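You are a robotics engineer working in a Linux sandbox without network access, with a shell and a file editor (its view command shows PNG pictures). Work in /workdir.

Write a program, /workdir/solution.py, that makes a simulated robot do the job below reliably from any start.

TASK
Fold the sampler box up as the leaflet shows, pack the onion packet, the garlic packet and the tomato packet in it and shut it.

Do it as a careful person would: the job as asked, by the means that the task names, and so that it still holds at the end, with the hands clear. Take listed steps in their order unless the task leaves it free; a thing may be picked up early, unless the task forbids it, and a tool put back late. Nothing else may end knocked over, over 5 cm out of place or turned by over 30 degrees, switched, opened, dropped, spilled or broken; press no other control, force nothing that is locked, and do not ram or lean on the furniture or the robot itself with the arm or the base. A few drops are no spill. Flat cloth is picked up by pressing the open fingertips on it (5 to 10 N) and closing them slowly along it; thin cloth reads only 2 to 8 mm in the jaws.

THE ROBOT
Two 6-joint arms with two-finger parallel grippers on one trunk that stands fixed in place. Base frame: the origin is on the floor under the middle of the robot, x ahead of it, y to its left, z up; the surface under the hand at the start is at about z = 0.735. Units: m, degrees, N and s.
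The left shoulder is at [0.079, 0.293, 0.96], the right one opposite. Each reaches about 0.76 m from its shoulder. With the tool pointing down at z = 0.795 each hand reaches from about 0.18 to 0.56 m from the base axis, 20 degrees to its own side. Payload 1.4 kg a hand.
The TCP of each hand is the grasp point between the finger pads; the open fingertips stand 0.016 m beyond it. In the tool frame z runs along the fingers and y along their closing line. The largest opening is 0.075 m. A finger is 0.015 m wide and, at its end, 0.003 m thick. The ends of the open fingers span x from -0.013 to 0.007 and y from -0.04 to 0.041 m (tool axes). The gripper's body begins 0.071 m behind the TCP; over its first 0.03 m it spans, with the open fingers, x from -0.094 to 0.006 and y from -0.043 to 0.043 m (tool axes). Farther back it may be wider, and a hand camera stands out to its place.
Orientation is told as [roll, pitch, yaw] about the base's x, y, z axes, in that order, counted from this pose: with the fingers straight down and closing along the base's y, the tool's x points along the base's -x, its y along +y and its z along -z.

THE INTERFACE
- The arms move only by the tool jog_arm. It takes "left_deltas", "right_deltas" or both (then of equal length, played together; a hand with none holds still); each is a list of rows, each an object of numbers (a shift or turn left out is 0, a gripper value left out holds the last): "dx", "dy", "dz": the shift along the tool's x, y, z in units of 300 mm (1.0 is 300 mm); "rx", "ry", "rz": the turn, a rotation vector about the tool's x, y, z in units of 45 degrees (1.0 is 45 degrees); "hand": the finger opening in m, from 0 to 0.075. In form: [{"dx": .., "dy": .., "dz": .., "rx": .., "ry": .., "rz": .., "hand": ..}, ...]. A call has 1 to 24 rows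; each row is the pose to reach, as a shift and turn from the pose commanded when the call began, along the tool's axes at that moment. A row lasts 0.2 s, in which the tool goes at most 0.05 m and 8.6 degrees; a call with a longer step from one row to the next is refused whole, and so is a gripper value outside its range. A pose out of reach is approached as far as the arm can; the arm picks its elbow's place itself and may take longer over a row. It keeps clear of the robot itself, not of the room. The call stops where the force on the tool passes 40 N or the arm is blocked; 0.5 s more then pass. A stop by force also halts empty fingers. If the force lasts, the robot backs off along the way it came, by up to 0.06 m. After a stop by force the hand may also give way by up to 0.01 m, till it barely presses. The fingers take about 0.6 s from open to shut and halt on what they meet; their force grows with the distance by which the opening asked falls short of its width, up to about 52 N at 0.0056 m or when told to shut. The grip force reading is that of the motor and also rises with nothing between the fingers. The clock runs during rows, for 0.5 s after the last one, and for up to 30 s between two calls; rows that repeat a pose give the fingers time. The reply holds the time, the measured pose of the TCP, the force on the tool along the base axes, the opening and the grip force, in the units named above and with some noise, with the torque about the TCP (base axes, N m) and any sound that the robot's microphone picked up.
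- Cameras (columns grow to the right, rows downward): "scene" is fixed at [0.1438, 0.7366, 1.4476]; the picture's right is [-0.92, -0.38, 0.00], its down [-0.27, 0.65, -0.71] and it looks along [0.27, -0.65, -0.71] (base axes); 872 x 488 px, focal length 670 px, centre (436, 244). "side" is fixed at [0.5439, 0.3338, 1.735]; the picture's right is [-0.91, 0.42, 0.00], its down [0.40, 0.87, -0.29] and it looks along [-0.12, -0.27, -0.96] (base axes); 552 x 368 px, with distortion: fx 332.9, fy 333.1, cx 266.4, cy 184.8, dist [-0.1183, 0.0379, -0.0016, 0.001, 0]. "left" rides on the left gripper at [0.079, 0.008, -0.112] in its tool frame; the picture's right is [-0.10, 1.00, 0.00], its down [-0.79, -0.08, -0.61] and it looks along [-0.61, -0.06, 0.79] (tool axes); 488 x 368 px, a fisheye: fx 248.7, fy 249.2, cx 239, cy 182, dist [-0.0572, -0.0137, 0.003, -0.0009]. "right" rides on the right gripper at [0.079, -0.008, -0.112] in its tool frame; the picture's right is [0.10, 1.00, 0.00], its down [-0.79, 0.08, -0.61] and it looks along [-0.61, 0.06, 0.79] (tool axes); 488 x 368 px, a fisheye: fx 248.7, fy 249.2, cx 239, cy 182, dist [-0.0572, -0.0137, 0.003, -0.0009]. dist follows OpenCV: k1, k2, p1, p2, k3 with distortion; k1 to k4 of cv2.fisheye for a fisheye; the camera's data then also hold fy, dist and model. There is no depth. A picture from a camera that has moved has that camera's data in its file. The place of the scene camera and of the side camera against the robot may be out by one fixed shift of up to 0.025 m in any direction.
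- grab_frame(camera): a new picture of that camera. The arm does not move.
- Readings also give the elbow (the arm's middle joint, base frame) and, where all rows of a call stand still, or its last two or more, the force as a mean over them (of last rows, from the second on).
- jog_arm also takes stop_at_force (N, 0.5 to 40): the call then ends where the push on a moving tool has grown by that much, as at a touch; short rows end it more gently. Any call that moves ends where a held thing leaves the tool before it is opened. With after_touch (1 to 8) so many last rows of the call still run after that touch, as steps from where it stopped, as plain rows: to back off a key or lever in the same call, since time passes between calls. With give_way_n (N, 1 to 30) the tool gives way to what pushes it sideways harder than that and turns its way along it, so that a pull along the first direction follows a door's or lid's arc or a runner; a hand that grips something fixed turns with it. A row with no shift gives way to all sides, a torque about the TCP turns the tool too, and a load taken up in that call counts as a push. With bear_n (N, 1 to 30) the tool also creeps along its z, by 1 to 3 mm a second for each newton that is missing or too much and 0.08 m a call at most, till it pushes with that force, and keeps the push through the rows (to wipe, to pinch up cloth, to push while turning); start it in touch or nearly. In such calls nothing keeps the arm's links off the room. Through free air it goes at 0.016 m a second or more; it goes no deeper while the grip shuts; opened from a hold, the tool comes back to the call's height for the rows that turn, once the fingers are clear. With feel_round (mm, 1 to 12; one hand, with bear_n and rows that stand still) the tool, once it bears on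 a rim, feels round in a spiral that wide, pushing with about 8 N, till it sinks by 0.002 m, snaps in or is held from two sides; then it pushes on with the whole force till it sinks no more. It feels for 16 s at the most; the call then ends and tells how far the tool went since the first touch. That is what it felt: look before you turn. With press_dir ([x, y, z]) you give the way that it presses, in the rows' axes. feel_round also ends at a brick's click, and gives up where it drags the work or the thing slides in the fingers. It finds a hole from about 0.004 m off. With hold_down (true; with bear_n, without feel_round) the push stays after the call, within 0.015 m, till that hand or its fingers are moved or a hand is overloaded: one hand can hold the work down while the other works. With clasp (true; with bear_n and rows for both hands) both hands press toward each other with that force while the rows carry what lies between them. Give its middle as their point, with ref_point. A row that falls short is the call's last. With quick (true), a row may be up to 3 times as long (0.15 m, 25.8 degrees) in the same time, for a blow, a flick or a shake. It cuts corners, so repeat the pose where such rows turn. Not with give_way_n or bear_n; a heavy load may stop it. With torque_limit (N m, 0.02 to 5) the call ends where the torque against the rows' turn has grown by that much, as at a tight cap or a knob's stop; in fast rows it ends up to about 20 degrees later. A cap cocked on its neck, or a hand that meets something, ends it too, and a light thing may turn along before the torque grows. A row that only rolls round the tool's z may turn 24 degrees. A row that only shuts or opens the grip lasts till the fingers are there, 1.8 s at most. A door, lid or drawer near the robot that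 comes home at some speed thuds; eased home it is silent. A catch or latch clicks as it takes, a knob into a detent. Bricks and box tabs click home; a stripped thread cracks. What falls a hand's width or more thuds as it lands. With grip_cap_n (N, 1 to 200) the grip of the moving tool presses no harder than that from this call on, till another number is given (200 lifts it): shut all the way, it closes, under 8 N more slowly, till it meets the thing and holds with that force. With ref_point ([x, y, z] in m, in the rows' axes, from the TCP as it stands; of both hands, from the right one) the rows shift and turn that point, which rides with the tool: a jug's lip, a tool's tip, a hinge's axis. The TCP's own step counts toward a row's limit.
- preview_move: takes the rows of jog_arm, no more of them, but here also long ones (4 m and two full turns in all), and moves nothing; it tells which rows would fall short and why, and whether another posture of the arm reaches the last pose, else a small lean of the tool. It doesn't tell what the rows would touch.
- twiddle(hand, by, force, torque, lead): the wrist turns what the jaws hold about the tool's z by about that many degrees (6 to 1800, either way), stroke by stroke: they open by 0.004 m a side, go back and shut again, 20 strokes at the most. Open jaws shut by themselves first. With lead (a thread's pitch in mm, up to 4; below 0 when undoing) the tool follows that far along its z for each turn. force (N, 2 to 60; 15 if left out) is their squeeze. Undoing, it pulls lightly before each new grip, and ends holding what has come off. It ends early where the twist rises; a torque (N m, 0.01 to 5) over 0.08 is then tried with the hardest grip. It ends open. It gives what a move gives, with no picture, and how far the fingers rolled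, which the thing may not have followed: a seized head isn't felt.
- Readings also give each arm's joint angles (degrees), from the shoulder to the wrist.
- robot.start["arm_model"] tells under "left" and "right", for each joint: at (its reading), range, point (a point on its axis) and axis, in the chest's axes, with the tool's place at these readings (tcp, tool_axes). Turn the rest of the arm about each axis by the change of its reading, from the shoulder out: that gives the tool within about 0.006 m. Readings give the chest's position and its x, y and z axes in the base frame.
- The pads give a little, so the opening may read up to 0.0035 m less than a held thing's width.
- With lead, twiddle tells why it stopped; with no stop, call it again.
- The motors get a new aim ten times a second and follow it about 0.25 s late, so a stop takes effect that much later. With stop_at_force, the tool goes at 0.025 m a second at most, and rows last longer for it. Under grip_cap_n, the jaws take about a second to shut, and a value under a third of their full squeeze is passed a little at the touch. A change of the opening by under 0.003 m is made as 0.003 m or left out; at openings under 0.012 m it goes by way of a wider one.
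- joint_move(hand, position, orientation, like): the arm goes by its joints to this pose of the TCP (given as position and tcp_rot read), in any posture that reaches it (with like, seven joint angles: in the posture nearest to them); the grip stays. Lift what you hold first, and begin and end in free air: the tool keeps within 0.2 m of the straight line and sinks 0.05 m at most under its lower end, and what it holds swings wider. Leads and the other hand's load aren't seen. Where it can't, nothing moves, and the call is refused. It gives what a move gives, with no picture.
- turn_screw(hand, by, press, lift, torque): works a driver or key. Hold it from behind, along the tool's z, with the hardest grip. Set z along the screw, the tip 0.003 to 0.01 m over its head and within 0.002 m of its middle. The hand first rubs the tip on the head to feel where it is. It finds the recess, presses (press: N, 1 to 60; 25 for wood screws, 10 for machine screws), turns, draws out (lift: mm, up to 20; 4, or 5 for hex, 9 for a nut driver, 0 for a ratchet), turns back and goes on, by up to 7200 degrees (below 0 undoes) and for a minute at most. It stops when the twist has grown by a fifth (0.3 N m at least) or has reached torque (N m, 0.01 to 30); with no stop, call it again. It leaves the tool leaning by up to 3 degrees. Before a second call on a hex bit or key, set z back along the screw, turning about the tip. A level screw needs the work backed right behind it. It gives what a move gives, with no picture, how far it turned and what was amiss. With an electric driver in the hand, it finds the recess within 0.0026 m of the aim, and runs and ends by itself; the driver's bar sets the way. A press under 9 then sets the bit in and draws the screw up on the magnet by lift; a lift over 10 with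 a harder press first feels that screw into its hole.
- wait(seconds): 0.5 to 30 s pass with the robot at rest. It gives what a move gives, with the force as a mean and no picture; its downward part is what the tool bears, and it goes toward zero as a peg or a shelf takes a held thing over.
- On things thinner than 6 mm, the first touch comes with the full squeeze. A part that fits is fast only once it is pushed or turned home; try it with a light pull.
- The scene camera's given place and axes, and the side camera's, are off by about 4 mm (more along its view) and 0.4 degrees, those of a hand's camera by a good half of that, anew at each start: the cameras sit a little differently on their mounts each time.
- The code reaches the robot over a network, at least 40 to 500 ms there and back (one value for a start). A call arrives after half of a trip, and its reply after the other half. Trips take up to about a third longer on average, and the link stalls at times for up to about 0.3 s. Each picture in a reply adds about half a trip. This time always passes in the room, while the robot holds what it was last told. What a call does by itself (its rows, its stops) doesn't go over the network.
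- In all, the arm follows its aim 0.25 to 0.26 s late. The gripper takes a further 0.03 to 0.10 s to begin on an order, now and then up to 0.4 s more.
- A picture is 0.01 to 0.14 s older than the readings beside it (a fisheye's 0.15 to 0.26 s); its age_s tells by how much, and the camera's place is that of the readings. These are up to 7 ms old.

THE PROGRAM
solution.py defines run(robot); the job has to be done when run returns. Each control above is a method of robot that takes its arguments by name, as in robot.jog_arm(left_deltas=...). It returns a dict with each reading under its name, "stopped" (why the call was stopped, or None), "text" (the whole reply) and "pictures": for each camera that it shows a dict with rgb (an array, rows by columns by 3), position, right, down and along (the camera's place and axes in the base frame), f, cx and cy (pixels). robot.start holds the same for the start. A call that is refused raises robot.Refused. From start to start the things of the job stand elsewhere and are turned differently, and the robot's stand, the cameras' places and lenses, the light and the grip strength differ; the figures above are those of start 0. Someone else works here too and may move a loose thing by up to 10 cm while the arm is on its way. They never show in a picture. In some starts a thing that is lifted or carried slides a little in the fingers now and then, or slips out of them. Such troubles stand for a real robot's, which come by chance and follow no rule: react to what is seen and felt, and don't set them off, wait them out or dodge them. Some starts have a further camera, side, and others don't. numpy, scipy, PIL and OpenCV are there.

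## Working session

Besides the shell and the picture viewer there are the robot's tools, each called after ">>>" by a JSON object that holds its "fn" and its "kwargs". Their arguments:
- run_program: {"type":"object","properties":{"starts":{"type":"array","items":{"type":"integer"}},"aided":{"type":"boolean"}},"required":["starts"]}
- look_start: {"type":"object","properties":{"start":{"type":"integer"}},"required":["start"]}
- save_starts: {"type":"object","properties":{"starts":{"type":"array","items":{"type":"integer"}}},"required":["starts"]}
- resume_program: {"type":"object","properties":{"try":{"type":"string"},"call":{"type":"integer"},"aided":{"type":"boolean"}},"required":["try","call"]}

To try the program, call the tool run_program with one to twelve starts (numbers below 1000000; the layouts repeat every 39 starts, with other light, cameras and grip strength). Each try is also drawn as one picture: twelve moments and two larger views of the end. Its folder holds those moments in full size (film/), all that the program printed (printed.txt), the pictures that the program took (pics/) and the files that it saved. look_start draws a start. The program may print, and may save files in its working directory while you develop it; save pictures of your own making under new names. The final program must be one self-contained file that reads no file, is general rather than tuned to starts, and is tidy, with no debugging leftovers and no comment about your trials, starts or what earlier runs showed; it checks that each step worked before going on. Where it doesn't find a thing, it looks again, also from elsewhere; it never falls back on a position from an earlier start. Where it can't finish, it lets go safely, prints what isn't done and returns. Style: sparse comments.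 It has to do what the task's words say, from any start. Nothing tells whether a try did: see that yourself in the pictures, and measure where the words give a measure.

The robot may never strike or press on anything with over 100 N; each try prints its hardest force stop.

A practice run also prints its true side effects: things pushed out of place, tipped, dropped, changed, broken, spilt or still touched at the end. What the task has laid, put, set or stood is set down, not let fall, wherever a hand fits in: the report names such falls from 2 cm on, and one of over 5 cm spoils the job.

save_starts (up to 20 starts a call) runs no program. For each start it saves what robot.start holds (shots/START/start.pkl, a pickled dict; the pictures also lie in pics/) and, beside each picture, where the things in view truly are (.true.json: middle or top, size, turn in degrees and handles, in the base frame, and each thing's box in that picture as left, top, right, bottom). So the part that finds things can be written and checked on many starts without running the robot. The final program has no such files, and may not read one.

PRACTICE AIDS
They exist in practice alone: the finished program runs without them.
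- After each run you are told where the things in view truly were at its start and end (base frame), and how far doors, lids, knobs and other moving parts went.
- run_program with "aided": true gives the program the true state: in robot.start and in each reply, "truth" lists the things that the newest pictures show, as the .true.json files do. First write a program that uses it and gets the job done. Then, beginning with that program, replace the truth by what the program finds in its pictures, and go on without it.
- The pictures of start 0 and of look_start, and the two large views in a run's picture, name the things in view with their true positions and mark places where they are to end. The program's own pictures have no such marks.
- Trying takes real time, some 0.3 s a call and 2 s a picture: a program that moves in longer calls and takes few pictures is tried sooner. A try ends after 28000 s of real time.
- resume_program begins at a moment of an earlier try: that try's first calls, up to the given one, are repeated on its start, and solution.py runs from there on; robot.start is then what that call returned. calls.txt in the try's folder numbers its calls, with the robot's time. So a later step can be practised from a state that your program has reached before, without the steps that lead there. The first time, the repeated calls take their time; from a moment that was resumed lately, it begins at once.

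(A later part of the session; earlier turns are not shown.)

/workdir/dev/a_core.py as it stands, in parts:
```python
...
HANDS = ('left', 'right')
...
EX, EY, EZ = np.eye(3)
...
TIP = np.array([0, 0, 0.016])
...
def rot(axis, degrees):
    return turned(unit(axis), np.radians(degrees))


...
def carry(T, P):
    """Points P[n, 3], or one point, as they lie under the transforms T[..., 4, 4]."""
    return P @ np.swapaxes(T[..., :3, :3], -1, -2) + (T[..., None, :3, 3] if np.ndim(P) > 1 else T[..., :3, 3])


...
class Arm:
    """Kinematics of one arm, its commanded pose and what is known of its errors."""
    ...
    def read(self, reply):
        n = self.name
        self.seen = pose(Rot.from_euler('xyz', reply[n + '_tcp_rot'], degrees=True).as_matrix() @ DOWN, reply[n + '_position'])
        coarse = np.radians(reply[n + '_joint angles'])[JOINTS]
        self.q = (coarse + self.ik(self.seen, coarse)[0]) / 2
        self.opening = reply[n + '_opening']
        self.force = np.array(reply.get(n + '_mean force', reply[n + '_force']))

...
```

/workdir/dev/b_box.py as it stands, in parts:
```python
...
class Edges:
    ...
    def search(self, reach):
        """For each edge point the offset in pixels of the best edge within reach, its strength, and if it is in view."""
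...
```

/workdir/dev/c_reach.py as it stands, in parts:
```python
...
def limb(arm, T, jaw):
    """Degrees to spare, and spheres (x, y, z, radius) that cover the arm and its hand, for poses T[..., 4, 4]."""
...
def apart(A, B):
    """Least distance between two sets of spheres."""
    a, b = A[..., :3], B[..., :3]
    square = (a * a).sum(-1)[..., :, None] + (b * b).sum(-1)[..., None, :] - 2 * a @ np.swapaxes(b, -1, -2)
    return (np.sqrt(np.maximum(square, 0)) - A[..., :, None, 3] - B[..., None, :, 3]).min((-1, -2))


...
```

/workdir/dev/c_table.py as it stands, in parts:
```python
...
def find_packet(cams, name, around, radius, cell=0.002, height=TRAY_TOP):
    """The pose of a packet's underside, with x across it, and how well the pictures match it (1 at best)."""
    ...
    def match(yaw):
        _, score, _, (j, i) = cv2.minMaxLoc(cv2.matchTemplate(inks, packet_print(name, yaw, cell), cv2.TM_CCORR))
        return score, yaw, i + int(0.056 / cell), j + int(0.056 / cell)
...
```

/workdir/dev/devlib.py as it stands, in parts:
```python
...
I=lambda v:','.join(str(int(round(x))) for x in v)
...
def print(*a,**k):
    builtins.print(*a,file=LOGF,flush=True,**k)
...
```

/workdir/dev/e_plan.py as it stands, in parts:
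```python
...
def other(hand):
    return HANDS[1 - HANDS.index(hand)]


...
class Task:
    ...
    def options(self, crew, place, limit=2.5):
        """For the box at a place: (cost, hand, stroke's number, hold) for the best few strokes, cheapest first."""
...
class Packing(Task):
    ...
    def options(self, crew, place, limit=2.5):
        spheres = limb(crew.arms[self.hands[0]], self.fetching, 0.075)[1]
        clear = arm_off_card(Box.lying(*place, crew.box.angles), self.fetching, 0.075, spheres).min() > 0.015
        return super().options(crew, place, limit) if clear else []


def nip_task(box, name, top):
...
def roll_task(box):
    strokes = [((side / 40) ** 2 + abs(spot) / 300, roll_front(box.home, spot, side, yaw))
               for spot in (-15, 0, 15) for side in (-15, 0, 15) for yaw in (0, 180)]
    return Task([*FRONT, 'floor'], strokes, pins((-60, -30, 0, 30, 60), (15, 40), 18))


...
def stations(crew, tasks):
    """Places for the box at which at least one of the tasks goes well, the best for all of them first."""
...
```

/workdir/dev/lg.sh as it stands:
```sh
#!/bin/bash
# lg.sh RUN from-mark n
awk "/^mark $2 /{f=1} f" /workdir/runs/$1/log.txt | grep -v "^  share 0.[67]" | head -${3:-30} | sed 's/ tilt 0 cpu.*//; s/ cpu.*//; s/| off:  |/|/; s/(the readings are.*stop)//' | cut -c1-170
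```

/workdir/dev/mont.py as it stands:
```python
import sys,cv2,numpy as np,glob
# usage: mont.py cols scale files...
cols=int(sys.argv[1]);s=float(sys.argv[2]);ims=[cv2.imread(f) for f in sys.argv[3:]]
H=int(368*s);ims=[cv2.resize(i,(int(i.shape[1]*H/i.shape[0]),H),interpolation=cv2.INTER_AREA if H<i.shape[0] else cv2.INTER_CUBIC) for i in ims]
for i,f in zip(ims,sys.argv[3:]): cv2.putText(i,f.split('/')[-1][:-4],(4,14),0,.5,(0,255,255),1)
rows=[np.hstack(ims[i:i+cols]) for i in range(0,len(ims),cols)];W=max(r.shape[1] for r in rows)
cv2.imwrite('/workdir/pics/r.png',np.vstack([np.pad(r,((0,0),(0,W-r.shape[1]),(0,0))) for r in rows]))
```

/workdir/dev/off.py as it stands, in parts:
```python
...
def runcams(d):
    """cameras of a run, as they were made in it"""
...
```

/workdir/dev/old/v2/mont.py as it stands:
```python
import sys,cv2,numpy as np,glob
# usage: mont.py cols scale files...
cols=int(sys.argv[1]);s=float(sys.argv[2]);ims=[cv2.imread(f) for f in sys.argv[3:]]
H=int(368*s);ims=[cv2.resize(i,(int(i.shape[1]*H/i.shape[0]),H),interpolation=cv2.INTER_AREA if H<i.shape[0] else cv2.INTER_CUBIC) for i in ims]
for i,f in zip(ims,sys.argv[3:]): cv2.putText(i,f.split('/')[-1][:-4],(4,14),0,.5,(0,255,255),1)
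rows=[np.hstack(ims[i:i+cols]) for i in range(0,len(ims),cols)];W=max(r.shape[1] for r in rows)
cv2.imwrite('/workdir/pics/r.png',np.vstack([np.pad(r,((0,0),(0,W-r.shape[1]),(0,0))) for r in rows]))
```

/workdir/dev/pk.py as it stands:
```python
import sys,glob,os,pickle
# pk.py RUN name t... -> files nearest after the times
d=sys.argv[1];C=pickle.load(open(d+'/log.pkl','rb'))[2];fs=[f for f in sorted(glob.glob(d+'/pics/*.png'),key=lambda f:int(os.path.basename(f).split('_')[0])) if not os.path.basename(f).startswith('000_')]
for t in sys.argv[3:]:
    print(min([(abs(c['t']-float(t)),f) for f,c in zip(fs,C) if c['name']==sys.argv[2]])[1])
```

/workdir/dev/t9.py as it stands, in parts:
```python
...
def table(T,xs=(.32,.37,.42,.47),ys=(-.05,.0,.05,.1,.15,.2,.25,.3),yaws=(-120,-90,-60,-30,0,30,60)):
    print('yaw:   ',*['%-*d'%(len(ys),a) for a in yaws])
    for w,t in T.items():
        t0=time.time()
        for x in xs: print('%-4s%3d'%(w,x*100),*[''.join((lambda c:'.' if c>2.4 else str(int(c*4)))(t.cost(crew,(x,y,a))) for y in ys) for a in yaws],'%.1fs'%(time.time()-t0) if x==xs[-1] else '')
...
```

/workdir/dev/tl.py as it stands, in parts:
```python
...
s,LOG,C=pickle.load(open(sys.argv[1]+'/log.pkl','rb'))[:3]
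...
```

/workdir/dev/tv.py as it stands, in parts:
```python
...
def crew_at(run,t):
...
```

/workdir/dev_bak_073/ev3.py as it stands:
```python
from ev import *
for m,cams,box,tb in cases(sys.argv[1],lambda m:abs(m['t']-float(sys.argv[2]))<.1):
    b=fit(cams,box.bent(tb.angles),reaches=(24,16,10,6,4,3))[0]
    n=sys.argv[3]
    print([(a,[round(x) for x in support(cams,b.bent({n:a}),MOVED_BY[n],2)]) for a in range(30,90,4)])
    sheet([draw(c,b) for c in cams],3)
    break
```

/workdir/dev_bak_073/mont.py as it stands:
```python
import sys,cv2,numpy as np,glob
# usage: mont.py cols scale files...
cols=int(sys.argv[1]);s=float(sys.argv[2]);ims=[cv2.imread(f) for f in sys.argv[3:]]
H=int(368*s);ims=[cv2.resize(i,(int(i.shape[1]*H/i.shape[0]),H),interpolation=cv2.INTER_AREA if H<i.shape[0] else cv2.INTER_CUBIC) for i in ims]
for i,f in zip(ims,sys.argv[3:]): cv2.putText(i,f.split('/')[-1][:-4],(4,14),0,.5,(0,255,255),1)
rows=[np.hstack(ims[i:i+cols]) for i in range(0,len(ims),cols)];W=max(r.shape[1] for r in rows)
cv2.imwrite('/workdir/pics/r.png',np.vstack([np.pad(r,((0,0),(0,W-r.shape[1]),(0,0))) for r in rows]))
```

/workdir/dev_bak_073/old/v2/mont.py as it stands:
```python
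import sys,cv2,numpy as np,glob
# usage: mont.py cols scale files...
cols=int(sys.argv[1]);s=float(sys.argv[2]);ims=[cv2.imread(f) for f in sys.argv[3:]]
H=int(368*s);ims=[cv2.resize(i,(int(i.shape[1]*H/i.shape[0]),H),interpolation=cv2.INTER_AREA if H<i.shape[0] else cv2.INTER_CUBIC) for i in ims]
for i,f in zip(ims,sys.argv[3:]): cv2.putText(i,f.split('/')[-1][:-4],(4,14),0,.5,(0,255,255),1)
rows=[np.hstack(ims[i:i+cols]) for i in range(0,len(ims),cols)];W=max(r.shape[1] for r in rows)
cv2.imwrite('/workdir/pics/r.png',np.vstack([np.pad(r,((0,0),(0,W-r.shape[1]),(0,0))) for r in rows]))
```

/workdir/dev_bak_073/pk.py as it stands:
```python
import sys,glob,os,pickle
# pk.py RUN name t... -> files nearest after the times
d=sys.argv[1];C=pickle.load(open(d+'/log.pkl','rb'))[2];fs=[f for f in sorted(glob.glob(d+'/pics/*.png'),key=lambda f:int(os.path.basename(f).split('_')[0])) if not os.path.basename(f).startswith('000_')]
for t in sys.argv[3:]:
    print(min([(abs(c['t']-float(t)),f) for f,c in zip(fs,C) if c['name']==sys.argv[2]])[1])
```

```bash
cd /workdir/dev; cat > t25.py <<'EOF'
import sys,glob,re,numpy as np
SP={'left side':('LS',(-.11,0),180),'right side':('RS',(.11,0),0),'inner wall':('T',(0,-.135),-90),'lid flap':('P',(0,.25),90),'left lid wing':('LW',(-.1,.19),180),'right lid wing':('RW',(.1,.19),0)}
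rows=[]
for d in sorted(sum([glob.glob('/workdir/runs/%s_start*'%r) for r in sys.argv[1:]],[])):
    try: L=open(d+'/log.txt').read().splitlines()
    except: continue
    ang={};cur=None;pl=None
    for l in L:
        m=re.match(r'> (.*) (left|right) z (\S+) x (\S+) hold (\S+)',l)
        if m: cur=m.groups()
        elif l.startswith('  =') and 'err' in l:
            place=[float(v) for v in re.search(r'\| (\S+) err',l).group(1).split(',')]
            if cur and cur[0] in SP and cur[4]=='None':
                k,p,o=SP[cur[0]];m=re.match(r'  = %s(-?\d+)/(-?\d+) \|'%k,l)
                if m:
                    a=float(m.group(2))+(float((re.search(r' I0/(\d+)',l) or [0,0])[1]) if k=='T' else 0);b=ang.get(k,0);ang[k]=a
                    y=np.radians(place[2]);P=np.array(place[:2])/1e3+np.array([[np.cos(y),-np.sin(y)],[np.sin(y),np.cos(y)]])@p
                    v=P-[.079,.293 if cur[1]=='left' else -.293];rel=(place[2]+o-np.degrees(np.arctan2(v[1],v[0]))+180)%360-180
                    rows.append((k,b,a,np.linalg.norm(v),rel*(1 if cur[1]=='left' else -1),d.split('/')[-1],np.hypot(*(np.array(place)-pl)[:2]) if pl is not None else 0,cur[2]))
            cur=None;pl=np.array(place)
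for name,sel in (('break',lambda r:r[1]<4.5),('5-15',lambda r:4.5<=r[1]<15)):
  for grp in (('LS','RS'),('T',),('P','LW','RW')):
    R=[r for r in rows if sel(r) and r[0] in grp];print(name,grp,len(R))
    for lo,hi in ((0,.3),(.3,.36),(.36,.42),(.42,.48),(.48,.7)):
        S=[r for r in R if lo<=r[3]<hi]
        if S: print('  r',lo,*['%s[%s]'%(n,' '.join('%.0f'%(r[2]-r[1]) for r in S if a<=abs(r[4])<b)) for n,a,b in (('out',0,60),('across',60,120),('in',120,181))])
EOF
python3 t25.py '07?' '06?' '05?' | cut -c1-260; sed -n 45,100p c_reach.py
```

```text
break ('LS', 'RS') 68
  r 0 out[6 12 6] across[14 16 8 16 17 12] in[0 17]
  r 0.3 out[] across[16 14 16 16 12 0 13 6] in[17 16 16 15 17]
  r 0.36 out[] across[14 15 13 15 15 15 17 16 15 17] in[15]
  r 0.42 out[10 15 12 9 0 5 0 0 0 0 0 1 0 0 9] across[0 11 10 1 15] in[2 14]
  r 0.48 out[11 0 0 0 0 1 -1 2 -1 0 9] across[] in[]
break ('T',) 30
  r 0 out[] across[4 1 5 6 4 17] in[4 1 5]
  r 0.3 out[] across[5 6 4 3] in[5 5]
  r 0.36 out[3 2 5 3 1] across[4 3 4 1 1] in[5 4 2]
  r 0.42 out[6] across[5] in[]
break ('P', 'LW', 'RW') 31
  r 0 out[] across[16] in[16 16 16 13]
  r 0.3 out[18] across[16 17 15] in[15 16 17 16 0 17]
  r 0.36 out[14 14 16 18 9 7] across[14] in[]
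  r 0.42 out[11 12 8 6 10 9] across[16 16 16] in[]
5-15 ('LS', 'RS') 22
  r 0 out[22 19 1 19] across[19 21 9] in[]
  r 0.3 out[] across[20 22 22 16 15] in[]
  r 0.36 out[17] across[21] in[]
  r 0.42 out[19 15 14 25 19] across[20 20] in[]
  r 0.48 out[18] across[] in[]
5-15 ('T',) 33
  r 0 out[] across[12 11 2 10] in[2 7 4 3 9]
  r 0.3 out[] across[2 9 11 10 1 1 7 5] in[3 9 11]
  r 0.36 out[2 9 9 6 2 12 7 8] across[11 20] in[]
  r 0.42 out[12] across[1 12] in[]
5-15 ('P', 'LW', 'RW') 13
  r 0 out[] across[] in[24]
  r 0.36 out[49 48 21 27 31 24] across[46] in[]
  r 0.42 out[18 22 11 19] across[] in[]
  r 0.48 out[] across[33] in[]
    bend = np.arccos(np.clip(cos, -1, 1))
    lift = np.arctan2(r, h) - np.arctan2(b * np.sin(bend), a + b * np.cos(bend))
    elbow = bend + np.radians(13.76)
    q = np.stack([side * azimuth, lift, elbow, pitch - lift - elbow, swing, roll], -1)
    spare = np.degrees(np.minimum(q - arm.limits[:, 0], arm.limits[:, 1] - q).min(-1))
    spare = np.minimum(spare, np.degrees(bend) - 22 - 100 * np.maximum(cos - 1, 0))
    spare = np.minimum(spare, 68 - np.abs(np.degrees(swing) - 90))
    E = S + a * towards(lift)
    chain = [S + (E - S) * k / 3 for k in (1, 2, 3)] + [E + (K - E) * k / 4 for k in (1, 2, 3, 4)] + [W, W + 0.05 * n]
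    return q, spare, np.stack(chain, -2)


def limb(arm, T, jaw):
    """Degrees to spare, and spheres (x, y, z, radius) that cover the arm and its hand, for poses T[..., 4, 4]."""
    _, spare, chain = posture(arm, T)
    hand = balls(jaw)
    centres = np.concatenate([chain, carry(T, hand[:, :3])], -2)
    radii = np.broadcast_to(np.r_[ARM_RADII, hand[:, 3]], centres.shape[:-1])
    stand = (np.maximum(centres[..., 0] - STAND_FRONT, centres[..., 2] - STAND_TOP) - radii)[..., 6:].min(-1)
    return np.minimum(spare, 4 + 800 * stand), np.concatenate([centres, radii[..., None]], -1)


def exerting(arm, T, wrench, jaw):
    """What it costs an arm to exert wrenches at poses T[..., 4, 4], and its spheres as they stand and as commanded."""
    q, (spare, spheres) = posture(arm, T)[0], limb(arm, T, jaw)
    yielding, share = arm.bearable(q, wrench)
    left, asked = limb(arm, arm.fk(q + yielding), jaw)
    cramped = np.maximum(0.3 - np.linalg.norm(T[..., :2, 3] - arm.points[0, :2], axis=-1), 0) * np.linalg.norm(wrench, axis=-1) / 2
    cost = np.maximum(1 - spare / 25, 0) ** 2 + 2 * (1 - share) + cramped ** 2
    return np.where((spare > 4) & (left > 3), cost, np.inf), np.stack([spheres, asked], -3)


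def apart(A, B):
    """Least distance between two sets of spheres."""
    a, b = A[..., :3], B[..., :3]
    square = (a * a).sum(-1)[..., :, None] + (b * b).sum(-1)[..., None, :] - 2 * a @ np.swapaxes(b, -1, -2)
    return (np.sqrt(np.maximum(square, 0)) - A[..., :, None, 3] - B[..., None, :, 3]).min((-1, -2))


def off_card(box, P, radii=0, skip=()):
    """Least distance of points P[..., n, 3] from the box's panels."""
    best = np.full(P.shape[:-2], 1.0)
    for name in NAMES:
        if name not in skip:
            F = box.frames[name]
            local = (P - F[:3, 3]) @ F[:3, :3]
            d = np.hypot(np.maximum(PANELS[name].outside(local), 0), local[..., 2]) - HALF - radii
            best = np.minimum(best, d.min(-1))
    return best


def hand_off_card(box, T, jaw, skip=(), touch=()):
    """Clearance of a hand from the card. The fingers may meet the panels in `touch`, nothing counts against `skip`."""
    fingers = off_card(box, carry(T, skin(jaw)), 0.001, (*skip, *touch))
    return np.minimum(fingers, off_card(box, carry(T, BODY[:, :3]), BODY[:, 3], skip))
```

```bash
cd /workdir/dev; ./lg.sh 075_start21 1 60 | grep -v "^  slid" | tail -32 | head -22 | cut -c1-150;  ./lg.sh 075_start27 2 60 | tail -22 | head -9| cut -c1-150; cat tv.py; grep -n "edge" c_table.py
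```

```text
  = T-3/-11 | off: LS74/82 | 443,89,-90 err 1,-11,-1 tilt 1
! no way to get at the inner wall LS82 RS82 LB66? RB66 LF66 RF64 F3 T-11 t 663.8
  = T-3/-11 | off: LS74/82 | 443,89,-90 err 1,-11,-1 tilt 1
! no way to get at the inner wall LS82 RS82 LB66? RB66 LF66 RF64 F3 T-11 t 679.2
  = T-3/-11 | off: LS74/82 | 443,89,-90 err 1,-11,-1 tilt 1
! no way to get at the inner wall LS82 RS82 LB66? RB66 LF66 RF64 F3 T-11 t 694.9
  = T-3/-11 | off: LS74/82 | 443,89,-90 err 1,-11,-1 tilt 1
! no way to get at the inner wall LS82 RS82 LB66? RB66 LF66 RF64 F3 T-11 t 710.6
  = T-3/-11 | off: LS74/82 | 443,89,-90 err 1,-11,-1 tilt 1
! no way to get at the inner wall LS82 RS82 LB66? RB66 LF66 RF64 F3 T-11 t 726.3
  = T-3/-11 | off: LS74/82 | 443,89,-90 err 1,-11,-1 tilt 1
! no way to get at the inner wall LS82 RS82 LB66? RB66 LF66 RF64 F3 T-11 t 742.0
  = T-3/-11 | off: LS74/82 | 443,89,-90 err 1,-11,-1 tilt 1
! no way to get at the inner wall LS82 RS82 LB66? RB66 LF66 RF64 F3 T-11 t 757.9
  = T-3/-11 | off: LS74/82 | 443,89,-90 err 1,-11,-1 tilt 1
! no way to get at the inner wall LS82 RS82 LB66? RB66 LF66 RF64 F3 T-11 t 773.5
  = T-3/-11 | off: LS74/82 | 443,89,-90 err 1,-11,-1 tilt 1
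! no way to get at the inner wall LS82 RS82 LB66? RB66 LF66 RF64 F3 T-11 t 789.1
  = T-3/-11 | off: LS74/82 | 443,89,-90 err 1,-11,-1 tilt 1
Traceback (most recent call last):
  File "solution.py", line 2048, in run
    try: main(robot)
! no way to get at the inner wall LS70 RS72 LB67 RB67? LF68 RF69 F44 T32 t 1037.8
  = LS73/70 RS71/72 F43/44 T32/32 | 383,167,-36 err 4,9,1
! no way to get at the inner wall LS70 RS72 LB67 RB67? LF68 RF69 F44 T32 t 1059.7
  = LS73/70 RS71/72 F43/44 T33/32 | 383,167,-36 err 4,9,1
! no way to get at the inner wall LS70 RS72 LB67 RB67? LF68 RF69 F44 T32 t 1082.0
  = LS73/70 RS71/72 F43/44 T29/32 | 383,167,-36 err 4,9,1
! no way to get at the inner wall LS70 RS72 LB67 RB67? LF68 RF69 F44 T32 t 1104.1
  = LS73/70 RS71/72 F43/44 T32/32 | 383,167,-36 err 4,9,1
! no way to get at the inner wall LS70 RS72 LB67 RB67? LF68 RF69 F44 T32 t 1126.2
from off import *
import zlib
def crew_at(run,t):
    d='/workdir/runs/'+run;st,LOG,C,M=pickle.load(open(d+'/log.pkl','rb'))
    e=min(LOG,key=lambda e:abs(e['r']['t']-t))
    marks=[(float(l.split()[3]),l.split()[1]) for l in open(d+'/log.txt') if l.startswith('mark')]
    tag=([m for m in marks if m[0]<=t+.01] or marks[:1])[-1][1]
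    g={};exec(open(d+'/state_%s.py'%tag).read(),g);S=g['STATE']
    class R: start=dict(st,pictures={'scene':0})
    c=Job(R);c.rig.take(e['r'])
    for h,a in c.arms.items():
        a.offset,a.seat=np.array(S[h][0]),np.array(S[h][1]);x=e['arms'][h];a.q_cmd,a.q_goal,a.jaw=x['qc'],x['qg'],x.get('jaw',a.opening);a.cmd=a.fk(a.q_cmd)
    m=[m for m in M if m['t']<=t+.01][-1];c.box=Box.lying(*m['place'],m['got']);c.packets={k:np.array(v) for k,v in S['packets'].items()}
    c.table=Table(S['edge'],np.unpackbits(np.frombuffer(zlib.decompress(S['low']),np.uint8)).reshape(260,400)>0,np.arange(260)[:,None]>=np.array(S['tall'])[None])
    return c,LOG
if __name__=='__main__':
  np.set_printoptions(precision=3)
  for run,t in (('064_start4',816.4),('064_start14',833.4)):
    c,LOG=crew_at(run,t)
    for h,a in c.arms.items(): print(h,np.degrees(a.q_goal).round(),a.goal[:3,3],a.goal[:3,2],'room',c.room_for(h,a.goal,.075),'spare',posture(a,a.goal)[1].round(1),np.degrees(posture(a,a.goal)[0]).round(),'up',posture(a,shifted(a.goal,.09*EZ))[1].round(1))
    print('apart',apart(*[limb(a,a.goal,.075)[1] for a in c.arms.values()]))
48:    """Lines that most views agree on give the table's near edge and the foot of what stands at its back."""
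60:    edge = max([0.13, *xs[(line > 0.012) & (xs < 0.42)]]) - 0.004
63:    return Table(edge, tray, np.maximum.accumulate(busy & (stats[labels, cv2.CC_STAT_AREA] > 250), 0))
69:    def __init__(self, edge, tray, tall):
70:        self.edge, self.tray, self.tall, self.taken = edge, tray, tall, tall
85:        bad = (tips[..., 2] < TABLE + 0.003) & (tips[..., 0] < self.edge + 0.015)
99:        return np.minimum(np.minimum(self.at(self.room, rim), rim[..., 0] - 0.12).min(-1), floor[..., 0].min(-1) - self.edge + 0.03)
```

```bash
cd /workdir/dev; ./lg.sh 075_start21 1 60 | head -26 | cut -c1-150; sed -n 66,102p c_table.py; cat off.py | head -12;  cat > t26.py <<'EOF'
from tv import *
for run,t,mk in (('075_start21',700,lambda c:nip_task(c.box,'inner wall',138)),('075_start27',1000,lambda c:roll_task(c.box))):
    c,LOG=crew_at(run,t);task=mk(c);print(run,c.box.place,c.table.edge,len(task.strokes))
    for o in task.options(c,c.box.place,4)[:8]: print(round(o[0],2),o[1],o[2],None if o[3] is None else (carry(o[3],TIP)*1e3).round())
    print([ (p*[1e3,1e3,1]).round().tolist() for p in stations(c,[task])[:5]])
EOF
python3 t26.py; grep -c preview ../runs/075_start27/calls.txt; awk '$2>995 && $2<1017' ../runs/075_start27/calls.txt | awk '{print $3}' | uniq -c | paste -s
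```

```text
mark 1 t 228.9
> left front ear left z 13,34,-93 x 5,-94,-34 hold 60,35,4 err 4,-10,0 t 239.1
  = LS80/78 LF49/48 | 430,128,-107 err 1,-9,0
> left front ear left z 0,0,-100 x 71,-71,0 hold 60,95,4 err 3,-9,0 t 280.1
  = LS83/81 LF58/57 | 430,128,-107 err 3,-9,0
> left front ear left z 0,0,-100 x 71,-71,0 hold 60,95,4 err 3,-10,0 t 317.8
  = LS83/81 LF59/58 | 431,128,-107 err 2,-9,0
> left front ear left z 0,0,-100 x 100,0,0 hold 60,35,4 err 3,-10,0 t 350.0
  = LS81/80 LF67/67 | 431,128,-107 err 1,-9,0
> right front ear right z -13,-17,-98 x -2,98,-17 hold -60,-140,2 err 3,-5,0 t 384.0
  = RS81/80 RF68/69 | 431,128,-107 err 2,-7,0
> left side left z 7,0,-100 x 0,-100,0 hold None err 4,-12,0 t 428.7
  =  | 377,86,-90 err 0,-7,-1
  slid 9 380,80,-90 -> 377,79,-91
> left back ear left z 15,17,-97 x 3,-98,-17 hold 0,-140,4 err 6,-10,0 t 456.6
! the left hand missed its grip LS79 RS80 LF66 RF67 F-13 T-19 I-12 B-3 L-1 t 467.9
  = LS78/79 LB-0/-1 | off: T0/-8 | 372,74,-90 err 3,-8,-1
! right hand : row 6 (row 6: the arm would meet the robot's body; short by 0.008 m and 3.0 degrees) LS79 RS80 LF66 RF64 T-8 I-2 t 496.7
! right hand : row 19 (row 19: the arm would meet the robot's body; short by 0.008 m and 2.0 degrees) LS79 RS80 LF66 RF64 T-8 I-2 t 515.0
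> left back ear left z 20,17,-96 x 4,-98,-17 hold -60,-140,4 err 4,-12,-1 t 533.7
  = LS74/74 LB67/67 | off: T0/-10 | 383,75,-97 err 3,0,-1 tilt 2
> right back ear right z -16,17,-97 x -3,-98,-17 hold 0,-140,3 err 1,-2,-1 t 580.5
  = RS82/82 RB67/66 | off: T0/-14 | 379,88,-90 err 3,-7,-1 tilt 1
mark 2 t 612.4
> left side left z 7,0,-100 x 0,-100,0 hold None err 3,-11,-1 t 623.9
  =  | off: LS74/82 T0/-11 | 443,89,-90 err 0,-11,0 tilt 1
class Table:
    """What else stands on the table: distances from anything at all, and from anything tall."""

    def __init__(self, edge, tray, tall):
        self.edge, self.tray, self.tall, self.taken = edge, tray, tall, tall
        self.add(tray)

    def add(self, cells):
        self.taken = self.taken | cells
        self.room, self.headroom = (cv2.distanceTransform(np.uint8(~m), cv2.DIST_L2, 5) * Plan.CELL for m in (self.taken, self.tall))

    @staticmethod
    def at(grid, P):
        i, j = np.moveaxis(np.clip(Plan.cells(P).round().astype(int), 0, np.array(grid.shape) - 1), -1, 0)
        return grid[i, j]

    def hindrance(self, T, spheres, jaw):
        """inf for strokes T[n, k] in which a finger would miss the table or meet a thing on it, or the arm would."""
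        tips = carry(T, np.array([fingertip(jaw, 1), fingertip(jaw, -1)]))
        bad = (tips[..., 2] < TABLE + 0.003) & (tips[..., 0] < self.edge + 0.015)
        bad |= (tips[..., 2] < TABLE + 0.035) & (self.at(self.room, tips) < 0.012)
        body = spheres[..., 9:19, :]
        height = body[..., 2] - body[..., 3] - TABLE
        low = (height < 0.012) | ((height < 0.04) & (self.at(self.room, body) < body[..., 3] + 0.005))
        return np.where(bad.any((1, 2)) | low.any((1, 2)) | (self.overhead(spheres).min(1) < 0), np.inf, 0)

    def overhead(self, spheres):
        return (self.at(self.headroom, spheres) - spheres[..., 3] + 0.15 * (spheres[..., 2] - TABLE) - 0.01).min(-1)

    def clearance(self, box, places):
        """How much room the box would have at each of the places."""
        G, home = planar(places), box.home
        rim, floor = carry(G, home.cloud()[::3]), carry(G, PANELS['floor'].V)
        return np.minimum(np.minimum(self.at(self.room, rim), rim[..., 0] - 0.12).min(-1), floor[..., 0].min(-1) - self.edge + 0.03)
import sys,os,glob,json,pickle,time
sys.path.insert(0,'/workdir')
for _f in sorted(glob.glob('/workdir/dev/[a-g]_*.py')): exec(compile(open(_f).read(),_f,'exec'))
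from rect import truth
np.set_printoptions(precision=1,suppress=True,linewidth=180)
def start(i): return pickle.load(open(f'/workdir/shots/{i}/start.pkl','rb'))
def draw(cam,box,s=1.5):
    im=cv2.resize(cam.rgb,None,fx=s,fy=s);e=Edges(cam,box);o,st,cl=e.search(1.5)
    for u,f,x in zip(e.u,e.free,st): cv2.circle(im,tuple(((u+.5)*s).astype(int)),1,((0,255,0) if f else (0,200,255)) if x>.5 else (255,0,0),-1)
    return im
def sheet(ims,cols,name='/workdir/pics/r.png'):
    H=min(i.shape[0] for i in ims);ims=[cv2.resize(i,(i.shape[1]*H//i.shape[0],H),interpolation=cv2.INTER_AREA) for i in ims]
075_start21 [  0.4   0.1 -90.5] 0.258 12
[[450.0, 80.0, -90.0]]
075_start27 [  0.4   0.2 -34.9] 0.258 10
[[380.0, 170.0, -36.0]]
95
     12 s
```

```bash
cd /workdir/dev; cat > t27.py <<'EOF'
from tv import *
for d in sorted(glob.glob('/workdir/runs/07[45]_start*')):
    st,LOG,C,M=pickle.load(open(d+'/log.pkl','rb'))
    for e in LOG:
        l=[l for l in e['r']['text'].splitlines() if 'out of reach' in l]
        if l:
            h=l[0].split()[0];a=Arm(h,st);a.read(e['r']);sp,S=limb(a,a.seen,a.opening);k=(S[6:,0]-S[6:,3]).argmin()+6
            o=Arm(other(h),st);o.read(e['r'])
            print(d[-11:],e['r']['t'],l[0][-75:-25],h,np.degrees(a.q).round(),(a.seen[:3,3]*1e3).round(),'spare %.0f'%sp,k,(S[k]*1e3).round(),'apart %.0f'%(1e3*apart(S,limb(o,o.seen,0)[1])),'self %.0f'%(1e3*apart(S[9:],S[:3])))
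EOF
python3 t27.py; ./lg.sh 075_start39 7 20; ./lg.sh 075_start37 6 40 | cut -c1-130
```

```text
074_start26 238.4  23: the arm would meet the robot's body; short by left [ 60. -36. 135.  58.  91.  -1.] [146. 154. 958.] spare 29 18 [  85.  264. 1037.   23.] apart 78 self 7
075_start18 276.2  21: the arm would meet the robot's body; short by right [ 72.  49.  72.  44. 104. -47.] [280. 143. 830.] spare 13 6 [ 203.  137. 1058.   47.] apart 39 self 208
075_start21 496.7 w 6: the arm would meet the robot's body; short by right [ 60.  20. 118.  24.  81. -23.] [228.  11. 822.] spare 9 22 [192.  10. 883.  24.] apart 152 self 171
075_start21 515.0  19: the arm would meet the robot's body; short by right [ 64.  29. 105.  27.  82. -21.] [229.  69. 822.] spare 18 6 [ 220.   30. 1063.   47.] apart 115 self 200
mark 7 t 1622.8
> lid left z 0,-34,-94 x -100,0,0 hold 3,-79,31 err -15,6,0 t 1629.1
  = B69/52 L42/49 P54/56 | 397,93,19 err -14,8,-1
> lid left z 0,-77,-64 x -100,0,0 hold 3,-79,31 err -16,21,1 t 1693.3
  = B69/52 L41/49 P74/58 | 400,77,20 err -14,10,0
! no way to get at the lid LS89 RS89 LB89 RB89 LF90? RF90? F89? T90 I90? B52 L49 LW90 RW93 P58 t 1730.2
  = B60/52 L39/49 P71/58 | 400,77,20 err -18,13,1
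! no way to get at the lid LS89 RS89? LB89 RB89 LF90? RF90? F89? T90 I90 B52 L49 LW90 RW93 P58 t 1761.9
  = B64/52 L35/49 P63/58 | 400,77,20 err -12,9,0
Traceback (most recent call last):
  File "solution.py", line 2048, in run
    try: main(robot)
         ~~~~^^^^^^^
  File "solution.py", line 2122, in main
    chain(Job(robot))
    ~~~~~^^^^^^^^^^^^
  File "solution.py", line 2119, in chain
    step();mark(crew,str(i))
    ~~~~^^
  File "solution.py", line 2006, in shut
mark 6 t 1514.3
  seen onion 113,-198,5 true 125,-186,5 58 0
> floor right z -13,47,-87 x -7,-88,-46 hold None err 11,-2,1 t 1546.5
  =  | 398,32,6 err 11,-2,0
  seen onion -61,7,1 true -56,11,2 -177 0
  seen garlic 161,-120,5 true 168,-110,5 61 0
! the right hand missed the garlic packet LS89? RS90 LB89? RB92 LF90 RF90? F89 T90 I89 B38 L6 LW90 RW90? P64 t 1590.8
  =  | 398,32,6 err 10,0,0
  seen garlic 170,-118,5 true 177,-104,5 63 0
  seen garlic 171,-116,5 true 177,-104,5 63 0
! the right hand missed the garlic packet LS89? RS90 LB89? RB92 LF90? RF90? F89 T90 I89 B38 L6 LW90 RW90 P64 t 1634.5
  =  | 398,32,6 err 10,0,0
  seen garlic 184,-102,5 true 192,-89,5 59 0
  seen garlic 184,-100,5 true 192,-89,5 59 0
> left side left z 3,0,-100 x 0,100,0 hold None err 12,-2,0 t 1662.4
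  =  | 440,168,-35 err 9,2,-1
  slid 9 450,170,-36 -> 449,170,-36
  =  | 440,168,-35 err 10,2,-1
  seen garlic 253,-88,5 true 246,-76,5 100 0
  seen garlic 254,-87,5 true 246,-76,5 100 0
  =  | 440,168,-35 err 10,2,-1
  seen garlic 255,-87,5 true 246,-76,5 100 0
  seen garlic 255,-87,5 true 246,-76,5 100 0
  =  | 440,168,-35 err 10,2,-1
  seen garlic 254,-87,5 true 246,-76,5 100 0
  seen garlic 254,-87,5 true 246,-76,5 100 0
  =  | 440,168,-35 err 10,2,-1
  seen garlic 253,-88,5 true 246,-76,5 100 0
  seen garlic 253,-88,5 true 246,-76,5 100 0
  =  | 440,168,-35 err 10,2,-1
  seen garlic 254,-87,5 true 246,-76,5 100 0
  seen garlic 254,-89,5 true 246,-76,5 100 0
  =  | 440,168,-35 err 10,2,-1
  seen garlic 254,-90,5 true 246,-76,5 100 0
  seen garlic 254,-90,5 true 246,-76,5 100 0
  =  | 440,168,-35 err 10,2,-1
  seen garlic 253,-88,5 true 246,-76,5 100 0
  seen garlic 253,-88,5 true 246,-76,5 100 0
  =  | 440,168,-35 err 10,2,-1
  seen garlic 252,-88,5 true 246,-76,5 100 0
```

```bash
cd /workdir/dev; cat > t28.py <<'EOF'
from tv import *
run,t0,t1,name=sys.argv[1],float(sys.argv[2]),float(sys.argv[3]),sys.argv[4]
st,LOG,C,M=pickle.load(open('/workdir/runs/'+run+'/log.pkl','rb'));TT={};I=lambda v:','.join(str(int(round(x))) for x in v)
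for e in LOG:
    r=e['r'];TT.update({t['name']:t for t in r.get('truth',[])})
    if t0<=r['t']<=t1:
        p=TT[name+' packet'];R=rot(EZ,p['yaw']);h=sys.argv[5];a=e['arms'][h];T=a['tool']
        print(r['t'],I(np.array(p['centre'])*1e3),round(p['yaw']),round(p['tilt']),'tip',I((carry(T,TIP)-p['centre'])@R*1e3),'z',I(T[:3,2]@R*100),'y',I(T[:3,1]@R*100),'j%.1f g%.0f'%(r[h+'_opening']*1e3,r[h+'_grip_force']),'e',I((T-a['goal'])[:3,3]*1e3),'F',I(r[h+'_force']),r['stopped'] or '')
EOF
python3 t28.py 075_start37 1575 1592 garlic right; python3 t28.py 075_start37 1620 1636 garlic right;  python3 t28.py 075_start37 1690 1720 garlic right; python3 pk.py ../runs/075_start37 right 1584 1710; grep -n "seen tomato\|^!\|^> floor" ../runs/075_start28/log.txt | tail -8 | cut -c1-150; sed -n 1,46p c_table.py
```

```text
1575.0 577,-60,751 67 0 tip -6,-6,3 z 12,-47,-87 y 99,-2,15 j75.1 g0 e 1,0,1 F 1,0,3 
1589.7 585,-52,753 69 6 tip -17,-5,4 z 9,-50,-86 y 99,-6,14 j24.6 g7 e 4,-2,3 F -2,-1,4 
1590.8 585,-52,753 69 6 tip -17,-5,4 z 9,-50,-86 y 99,-6,14 j24.6 g6 e 4,-2,3 F -2,-2,3 
1633.3 598,-36,751 65 0 tip -26,-8,6 z 13,-49,-86 y 99,4,13 j0.0 g0 e 4,-3,3 F -2,-2,4 
1634.5 598,-36,751 65 0 tip -26,-8,6 z 13,-49,-86 y 99,4,13 j0.0 g0 e 4,-3,3 F -3,-2,3 
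1636.0 598,-36,751 65 0 tip -27,0,43 z 14,-49,-86 y 99,4,14 j0.0 g0 e 2,1,-1 F 9,5,-1 
1692.9 598,-36,751 65 0 tip -392,147,209 z 0,0,-100 y 94,34,0 j74.5 g0 e -1,1,1 F 5,0,2 
1697.8 598,-36,751 65 0 tip -85,281,139 z 21,-4,-98 y 25,97,2 j74.5 g0 e -2,3,1 F -5,-6,-2 
1702.1 598,-36,751 65 0 tip -63,41,149 z 32,-26,-91 y 65,76,2 j74.5 g0 e -1,3,4 F -10,-4,-2 
1703.8 598,-36,751 65 0 tip -64,41,150 z 33,-26,-91 y 65,76,2 j74.5 g0 e 0,5,4 F 4,3,1 
1708.7 598,-36,751 65 0 tip -392,147,209 z 0,0,-100 y 94,34,0 j74.5 g0 e -1,1,1 F 5,2,1 
1713.7 598,-36,751 65 0 tip -85,280,138 z 21,-4,-98 y 25,97,2 j74.5 g0 e -3,3,0 F -4,-6,-2 
1718.1 598,-36,751 65 0 tip -65,39,148 z 32,-26,-91 y 65,76,1 j74.5 g0 e -1,3,2 F -10,-4,-2 
1719.8 598,-36,751 65 0 tip -64,39,148 z 32,-26,-91 y 65,76,1 j74.5 g0 e -1,3,3 F -10,-5,-1 
../runs/075_start37/pics/1065_right.png
../runs/075_start37/pics/1158_right.png
3:  seen tomato 492,63,5 true 487,71,5 -29 0
8:! stopped in row 15 (left hand): the held thing left the tool LS46 t 101.5
39:! stopped in row 15 (left hand): the held thing left the tool LS77 RS77 LB69 RB69 LF69 RF69 T16 I2 t 571.2
98:> floor right z -10,74,-66 x -11,-67,-73 hold None err 4,7,1 t 1388.5 cpu 0.9
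102:> floor right z 11,64,-76 x 10,-77,-64 hold None err 8,-1,0 t 1432.2 cpu 0.7
105:  seen tomato 344,322,5 true 341,324,5 0 0
106:! stopped in row 16 (right hand): the held thing left the tool LS89? RS90 LB89 RB94 LF90? RF90? F89 T89 I90 B36 LW96 RW91 P62 t 1475.3
108:> floor right z 0,47,-88 x 0,-88,-47 hold None err 5,1,1 t 1484.9 cpu 0.8


# ---------------------------------------------------------------- the table and the packets

PACKETS = {'onion': 2, 'garlic': 1, 'tomato': 0}
TRAY_TOP = TABLE + 0.006


def packet_print(name, yaw, cell):
    """What a packet shows from above in red, green and blue: three of its rings and its label, and nothing round them."""
    n = int(0.056 / cell)
    x, y = np.tensordot(rot(EZ, -yaw)[:2, :2], np.mgrid[-n:n + 1, -n:n + 1] * cell * 1000, 1)
    parts = [(0, np.hypot(x + 11.4, y - 2.5) - 11), (0, np.hypot(x - 11.8, y + 6.6) - 11), (1, np.hypot(x + 13.2, y + 19.5) - 11.5),
             (PACKETS[name], np.maximum(np.abs(x) - 21, np.abs(y - 24) - 10))]
    inks = np.zeros(x.shape + (3,), np.float32)
    for ink, beyond in parts:
        inks[..., ink] += np.clip(0.5 - beyond / 4, 0, 1)
    return (1.6 * inks - 0.6 * ((np.abs(x) < 27) & (np.abs(y) < 44))[..., None]).astype(np.float32) / inks.sum()


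def find_packet(cams, name, around, radius, cell=0.002, height=TRAY_TOP):
    """The pose of a packet's underside, with x across it, and how well the pictures match it (1 at best)."""
    n = int((radius + 0.056) / cell)
    grid = np.mgrid[-n:n + 1, -n:n + 1, 0:1].reshape(3, 2 * n + 1, -1).transpose(1, 2, 0) * cell + [*around[:2], height + 0.014]
    views = [cam.sample(grid, cam.inks()) for cam in cams]
    seen = np.maximum(sum(valid * 1.0 for valid, _ in views), 1)
    inks = (sum(inks * valid[..., None] for valid, inks in views) / seen[..., None]).astype(np.float32)

    def match(yaw):
        _, score, _, (j, i) = cv2.minMaxLoc(cv2.matchTemplate(inks, packet_print(name, yaw, cell), cv2.TM_CCORR))
        return score, yaw, i + int(0.056 / cell), j + int(0.056 / cell)
    yaw = max(map(match, range(-180, 180, 12)))[1]
    score, yaw, i, j = max(map(match, yaw + np.arange(-8, 8.1, 2)))
    return pose(rot(EZ, yaw), (*grid[i, j, :2], height)), score


def covering(T, V):
    """The cells of the plan that a convex outline V covers under a transform."""
    cells = np.zeros(Plan.X.shape, np.uint8)
    return cv2.fillConvexPoly(cells, np.int32(Plan.cells(carry(T, V))[:, ::-1] * 16), 1, shift=4) > 0


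def tray_under(packets):
    return np.any([covering(T, SQUARE * mm(60, 68, 0)) for T in packets], 0)
```

```bash
cd /workdir/dev; ls ../runs/075_start37/pics | grep -E "^10[5-8][0-9]_" | paste -s; awk '$2>1570 && $2<1592' ../runs/075_start37/calls.txt | paste -s; python3 t28.py 075_start28 1455 1478 tomato right; python3 t28.py 075_start28 1418 1441 garlic right | cut -c1-120; python3 - <<'EOF'
import pickle
s,LOG,C=pickle.load(open('../runs/075_start37/log.pkl','rb'))[:3]
print([(e['r']['t']) for e in LOG if 1570<e['r']['t']<1592])
print([t for t in s['truth'] if 'garlic' in t['name']])
EOF
```

```text
1051_left.json	1051_left.png	1052_right.json	1052_right.png	1055_left.json	1055_left.png	1056_right.json	1056_right.png	1057_scene.json	1057_scene.png	1058_side.json	1058_side.png	1061_right.json	1061_right.png	1063_right.json	1063_right.png	1065_right.json	1065_right.png	1078_left.json	1078_left.png	1079_right.json	1079_right.png	1082_left.json	1082_left.png	1083_right.json	1083_right.png	1084_scene.json	1084_scene.png	1085_side.json	1085_side.png	1088_right.json	1088_right.png
1032 1571.8 s jog_arm	1033 1571.9 s grab_frame	1034 1573.5 s jog_arm	1035 1575.0 s jog_arm	1036 1589.7 s jog_arm	1037 1590.8 s wait
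1457.6 610,-393,751 -110 0 tip 12,-35,148 z -7,40,-91 y -98,-17,0 j75.0 g0 e -1,-3,3 F -11,2,-3 
1460.1 610,-393,751 -110 0 tip 4,-1,75 z 0,47,-88 y -100,0,0 j75.0 g0 e 0,-2,2 F 1,-1,3 
1462.1 610,-393,751 -110 0 tip 2,-1,35 z 0,47,-88 y -100,0,0 j75.0 g0 e 0,-2,2 F 0,-1,2 
1463.7 610,-393,751 -110 0 tip 0,-3,4 z 0,47,-88 y -100,0,0 j75.0 g0 e -1,1,1 F 1,-2,3 
1467.0 610,-394,751 -110 0 tip -2,-3,4 z 0,47,-88 y -100,0,0 j51.1 g12 e 0,1,0 F 1,-1,4 
1468.2 610,-394,751 -110 0 tip -1,-3,3 z 0,47,-88 y -100,0,0 j51.1 g12 e 0,1,0 F 1,-1,3 
1470.3 609,-394,813 -110 1 tip -2,-1,6 z 1,47,-88 y -100,0,-1 j51.1 g12 e 1,1,-5 F -2,0,-3 
1475.3 478,-157,745 110 180 tip 133,-45,150 z -33,-36,-87 y 66,-75,5 j31.0 g0 e 42,-54,41 F 1,1,0 stopped in row 16 (right hand): the held thing left the tool; the commanded pose is now the measured one
1419.4 644,-312,751 -113 0 tip -1,-2,36 z 1,64,-77 y -100,2,0 j75.0 g0 e -1,0,1 F 2,-1,3 
1420.9 644,-312,751 -113 0 tip -1,0,4 z 1,65,-76 y -100,2,0 j75.0 g0 e 0,-1,-1 F 1,0,3 
1424.3 644,-312,751 -113 0 tip -2,1,4 z 1,65,-76 y -100,2,0 j51.2 g12 e 2,-1,0 F -2,-1,3 
1425.6 644,-312,751 -113 0 tip -1,1,4 z 1,65,-76 y -100,2,0 j51.2 g12 e 2,-1,0 F -2,-1,3 
1427.5 641,-312,813 -113 1 tip -3,2,6 z 2,64,-77 y -100,2,0 j51.2 g12 e 0,0,-6 F 0,-1,-3 
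1432.2 412,-14,848 -111 9 tip -5,0,8 z 11,64,-76 y -99,-1,-15 j51.1 g12 e -1,-1,0 F -2,-3,2 
1434.8 417,-14,803 -110 9 tip -3,1,8 z 12,64,-76 y -99,0,-15 j51.1 g12 e -2,0,1 F 0,1,2 
1436.4 419,-13,769 -110 9 tip -3,1,8 z 11,64,-76 y -99,-1,-15 j51.1 g12 e 0,0,-1 F 0,2,2 
1438.6 417,-21,751 -110 8 tip -4,0,7 z 11,64,-76 y -99,0,-14 j51.1 g12 e 1,2,5 F -1,1,6 
[1571.8, 1573.5, 1575.0, 1589.7, 1590.8]
[{'name': 'garlic packet', 'centre': [0.577, -0.06, 0.751], 'size': [0.052, 0.088, 0.02], 'yaw': 67.0, 'tilt': 0, 'foot_top_z': [0.741, 0.761]}]
```

```bash
cd /workdir/dev; python3 t28.py 075_start37 1690 1699 garlic left; python3 mont.py 3 0.8 $(python3 pk.py ../runs/075_start37 left 1692.9) ../runs/075_start37/pics/1033_right.png $(python3 pk.py ../runs/075_start37 right 1703)
```

```text
1692.9 598,-36,751 65 0 tip -9,-8,77 z -12,-64,-76 y 99,-2,-14 j75.1 g0 e 0,0,3 F -12,8,1 
1697.8 598,-36,751 65 0 tip 122,243,136 z 0,1,-100 y 99,11,0 j75.1 g0 e 0,1,-2 F 8,-3,2 
```

View /workdir/pics/r.png

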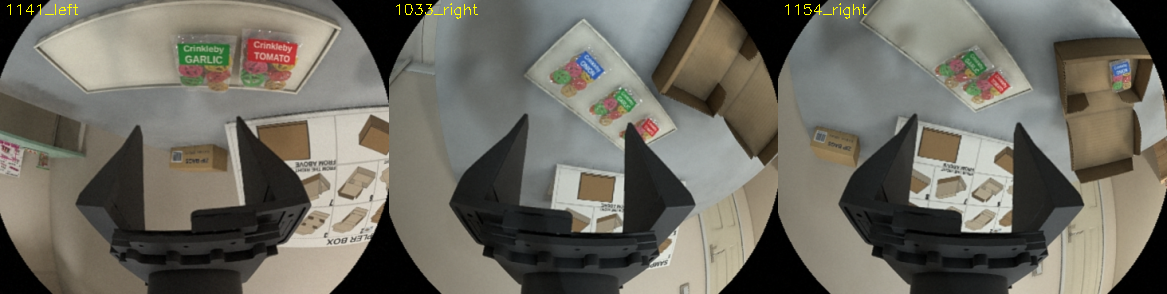

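```bash
cd /workdir/dev; cat ev3.py | head -8; sed -n 12,27p off.py; cat ev4.py
```

```text
from ev import *
for m,cams,box,tb in list(cases(sys.argv[1],lambda m:m['t']>float(sys.argv[2])))[:1]:
    b=fit(cams,box.bent(tb.angles),reaches=(24,16,10,6,4,3))
    n=sys.argv[3];print(m['t'],m['spans'],tb.angles[n],m['got'][n])
    print([(a,[round(x) for x in support(cams,b.bent({n:a}),MOVED_BY[n],2)]) for a in range(-4,100,4)])
    sheet([draw(c,b) for c in cams],3)
    H=min(i.shape[0] for i in ims);ims=[cv2.resize(i,(i.shape[1]*H//i.shape[0],H),interpolation=cv2.INTER_AREA) for i in ims]
    rows=[np.hstack(ims[i:i+cols]) for i in range(0,len(ims),cols)];W=max(r.shape[1] for r in rows)
    cv2.imwrite(name,np.vstack([np.pad(r,((0,0),(0,W-r.shape[1]),(0,0))) for r in rows])[...,::-1])
def loadpic(f):
    d=json.load(open(f[:-4]+'.json'));d['rgb']=cv2.imread(f)[...,::-1].copy();return d
def runcams(d):
    """cameras of a run, as they were made in it"""
    st,LOG,CAMS=pickle.load(open(d+'/log.pkl','rb'))[:3];fs=[f for f in sorted(glob.glob(d+'/pics/*.png'),key=lambda f:int(os.path.basename(f).split('_')[0])) if not os.path.basename(f).startswith('000_')]
    arms={h:Arm(h,st) for h in HANDS};out=[]
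    for f,c in zip(fs,CAMS):
        e=[e for e in LOG if e['r']['t']<=c['t']][-1]
        for a in arms.values(): a.read(e['r'])
        cam=Camera(loadpic(f),arms.get(c['name']));cam.links=c['links'];cam.info=c;cam.file=f;out.append(cam)
    return arms,out
def truebox(th):
    t=th['sampler box'];return Box.lying(*t['centre'][:2],t['yaw'],{n:th.get('sampler box '+n,{}).get('now',0.) for n in NAMES[1:]})
from ev import *
def run(runs,pick,out):
    res=[]
    for r in runs:
        for m,cams,box,tb in cases(r,pick):
            if not m['spans'] or tb is None: continue
            t0=time.process_time();share,b=read_box(cams,box,m['spans'])
            ks=[k for k in m['spans'] if 'sampler box '+k in m['truth']]
            f=lambda B,k:B.slope('inner wall')-B.angles['front wall'] if k=='wall top' else B.angles[k]
            old=Box.lying(0,0,0,m['got'])
            res.append((r,m['t'],share,time.process_time()-t0,{k:(f(old,k),f(b,k),f(tb,k)) for k in ks}))
    pickle.dump(res,open(out,'wb'))
if __name__=='__main__':
    out,setup,pick=sys.argv[1:4];exec(setup)
    run(sys.argv[4:],eval('lambda m:'+pick),out)
```

```bash
cd /workdir/dev; cat ev.py | head -14; cat > t29.py <<'EOF'
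from off import *
arms,cams=runcams('/workdir/runs/075_start37')
for c in cams:
    if 1684<c.info['t']<1745 and c.info['name'] in HANDS:
        c.T=c.info['T'];p,s=find_packet([c],'garlic',np.array([.607,-.034,.741]),.04,.0015)
        print(c.file[-14:],c.info['t'],(p[:3,3]*1e3).round(),round(np.degrees(np.arctan2(p[1,0],p[0,0]))),round(s,2))
EOF
python3 t29.py
```

```text
from off import *
import copy
SHORT={'left side':'LS','right side':'RS','left back ear':'LB','right back ear':'RB','left front ear':'LF','right front ear':'RF','front wall':'F','wall top':'T','inner wall':'I','back wall':'B','lid':'L','left lid wing':'LW','right lid wing':'RW','lid flap':'P'}
def cases(run,pick):
    d='/workdir/runs/'+run;st,LOG,CAMS,M=pickle.load(open(d+'/log.pkl','rb'))
    fs=[f for f in sorted(glob.glob(d+'/pics/*.png'),key=lambda f:int(os.path.basename(f).split('_')[0])) if not os.path.basename(f).startswith('000_')][-len(CAMS):]
    arms={h:Arm(h,st) for h in HANDS}
    for m in M:
        if not pick(m): continue
        cams=[]
        for i in m['cams']:
            c=CAMS[i];cam=Camera(loadpic(fs[i]),arms.get(c['name']));cam.links=c['links'];cam.T=c['T'].copy()
            if c['mount'] is not None: cam.mount=c['mount']
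            cams.append(cam)
/1135_left.png 1687.6 [620. -10. 741.] -74 0.19
1136_right.png 1687.6 [607. -43. 741.] 64 0.62
/1141_left.png 1692.9 [638. -60. 741.] 64 0.62
/1142_left.png 1692.9 [634. -56. 741.] 64 0.63
1143_right.png 1692.9 [584. -56. 741.] 62 0.33
/1146_left.png 1697.8 [619. -10. 741.] -78 0.19
1147_right.png 1697.8 [608. -43. 741.] 62 0.61
1152_right.png 1702.1 [602. -50. 741.] 64 0.75
1154_right.png 1703.8 [602. -50. 741.] 66 0.74
/1156_left.png 1708.7 [640. -56. 741.] 62 0.61
/1157_left.png 1708.7 [637. -56. 741.] 64 0.62
1158_right.png 1708.7 [586. -56. 741.] 58 0.36
/1161_left.png 1713.7 [620. -13. 741.] -78 0.16
1162_right.png 1713.7 [608. -42. 741.] 64 0.62
1167_right.png 1718.1 [602. -50. 741.] 64 0.75
1169_right.png 1719.8 [602. -50. 741.] 64 0.74
/1171_left.png 1724.6 [638. -58. 741.] 64 0.62
/1172_left.png 1724.6 [636. -56. 741.] 64 0.63
1173_right.png 1724.6 [586. -58. 741.] 58 0.35
/1176_left.png 1729.5 [619. -10. 741.] -80 0.18
1177_right.png 1729.5 [610. -43. 741.] 62 0.61
1182_right.png 1733.9 [602. -50. 741.] 64 0.75
1184_right.png 1735.7 [602. -50. 741.] 64 0.75
/1186_left.png 1740.5 [638. -56. 741.] 62 0.62
/1187_left.png 1740.5 [636. -55. 741.] 62 0.63
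1188_right.png 1740.5 [584. -60. 741.] 54 0.32
```

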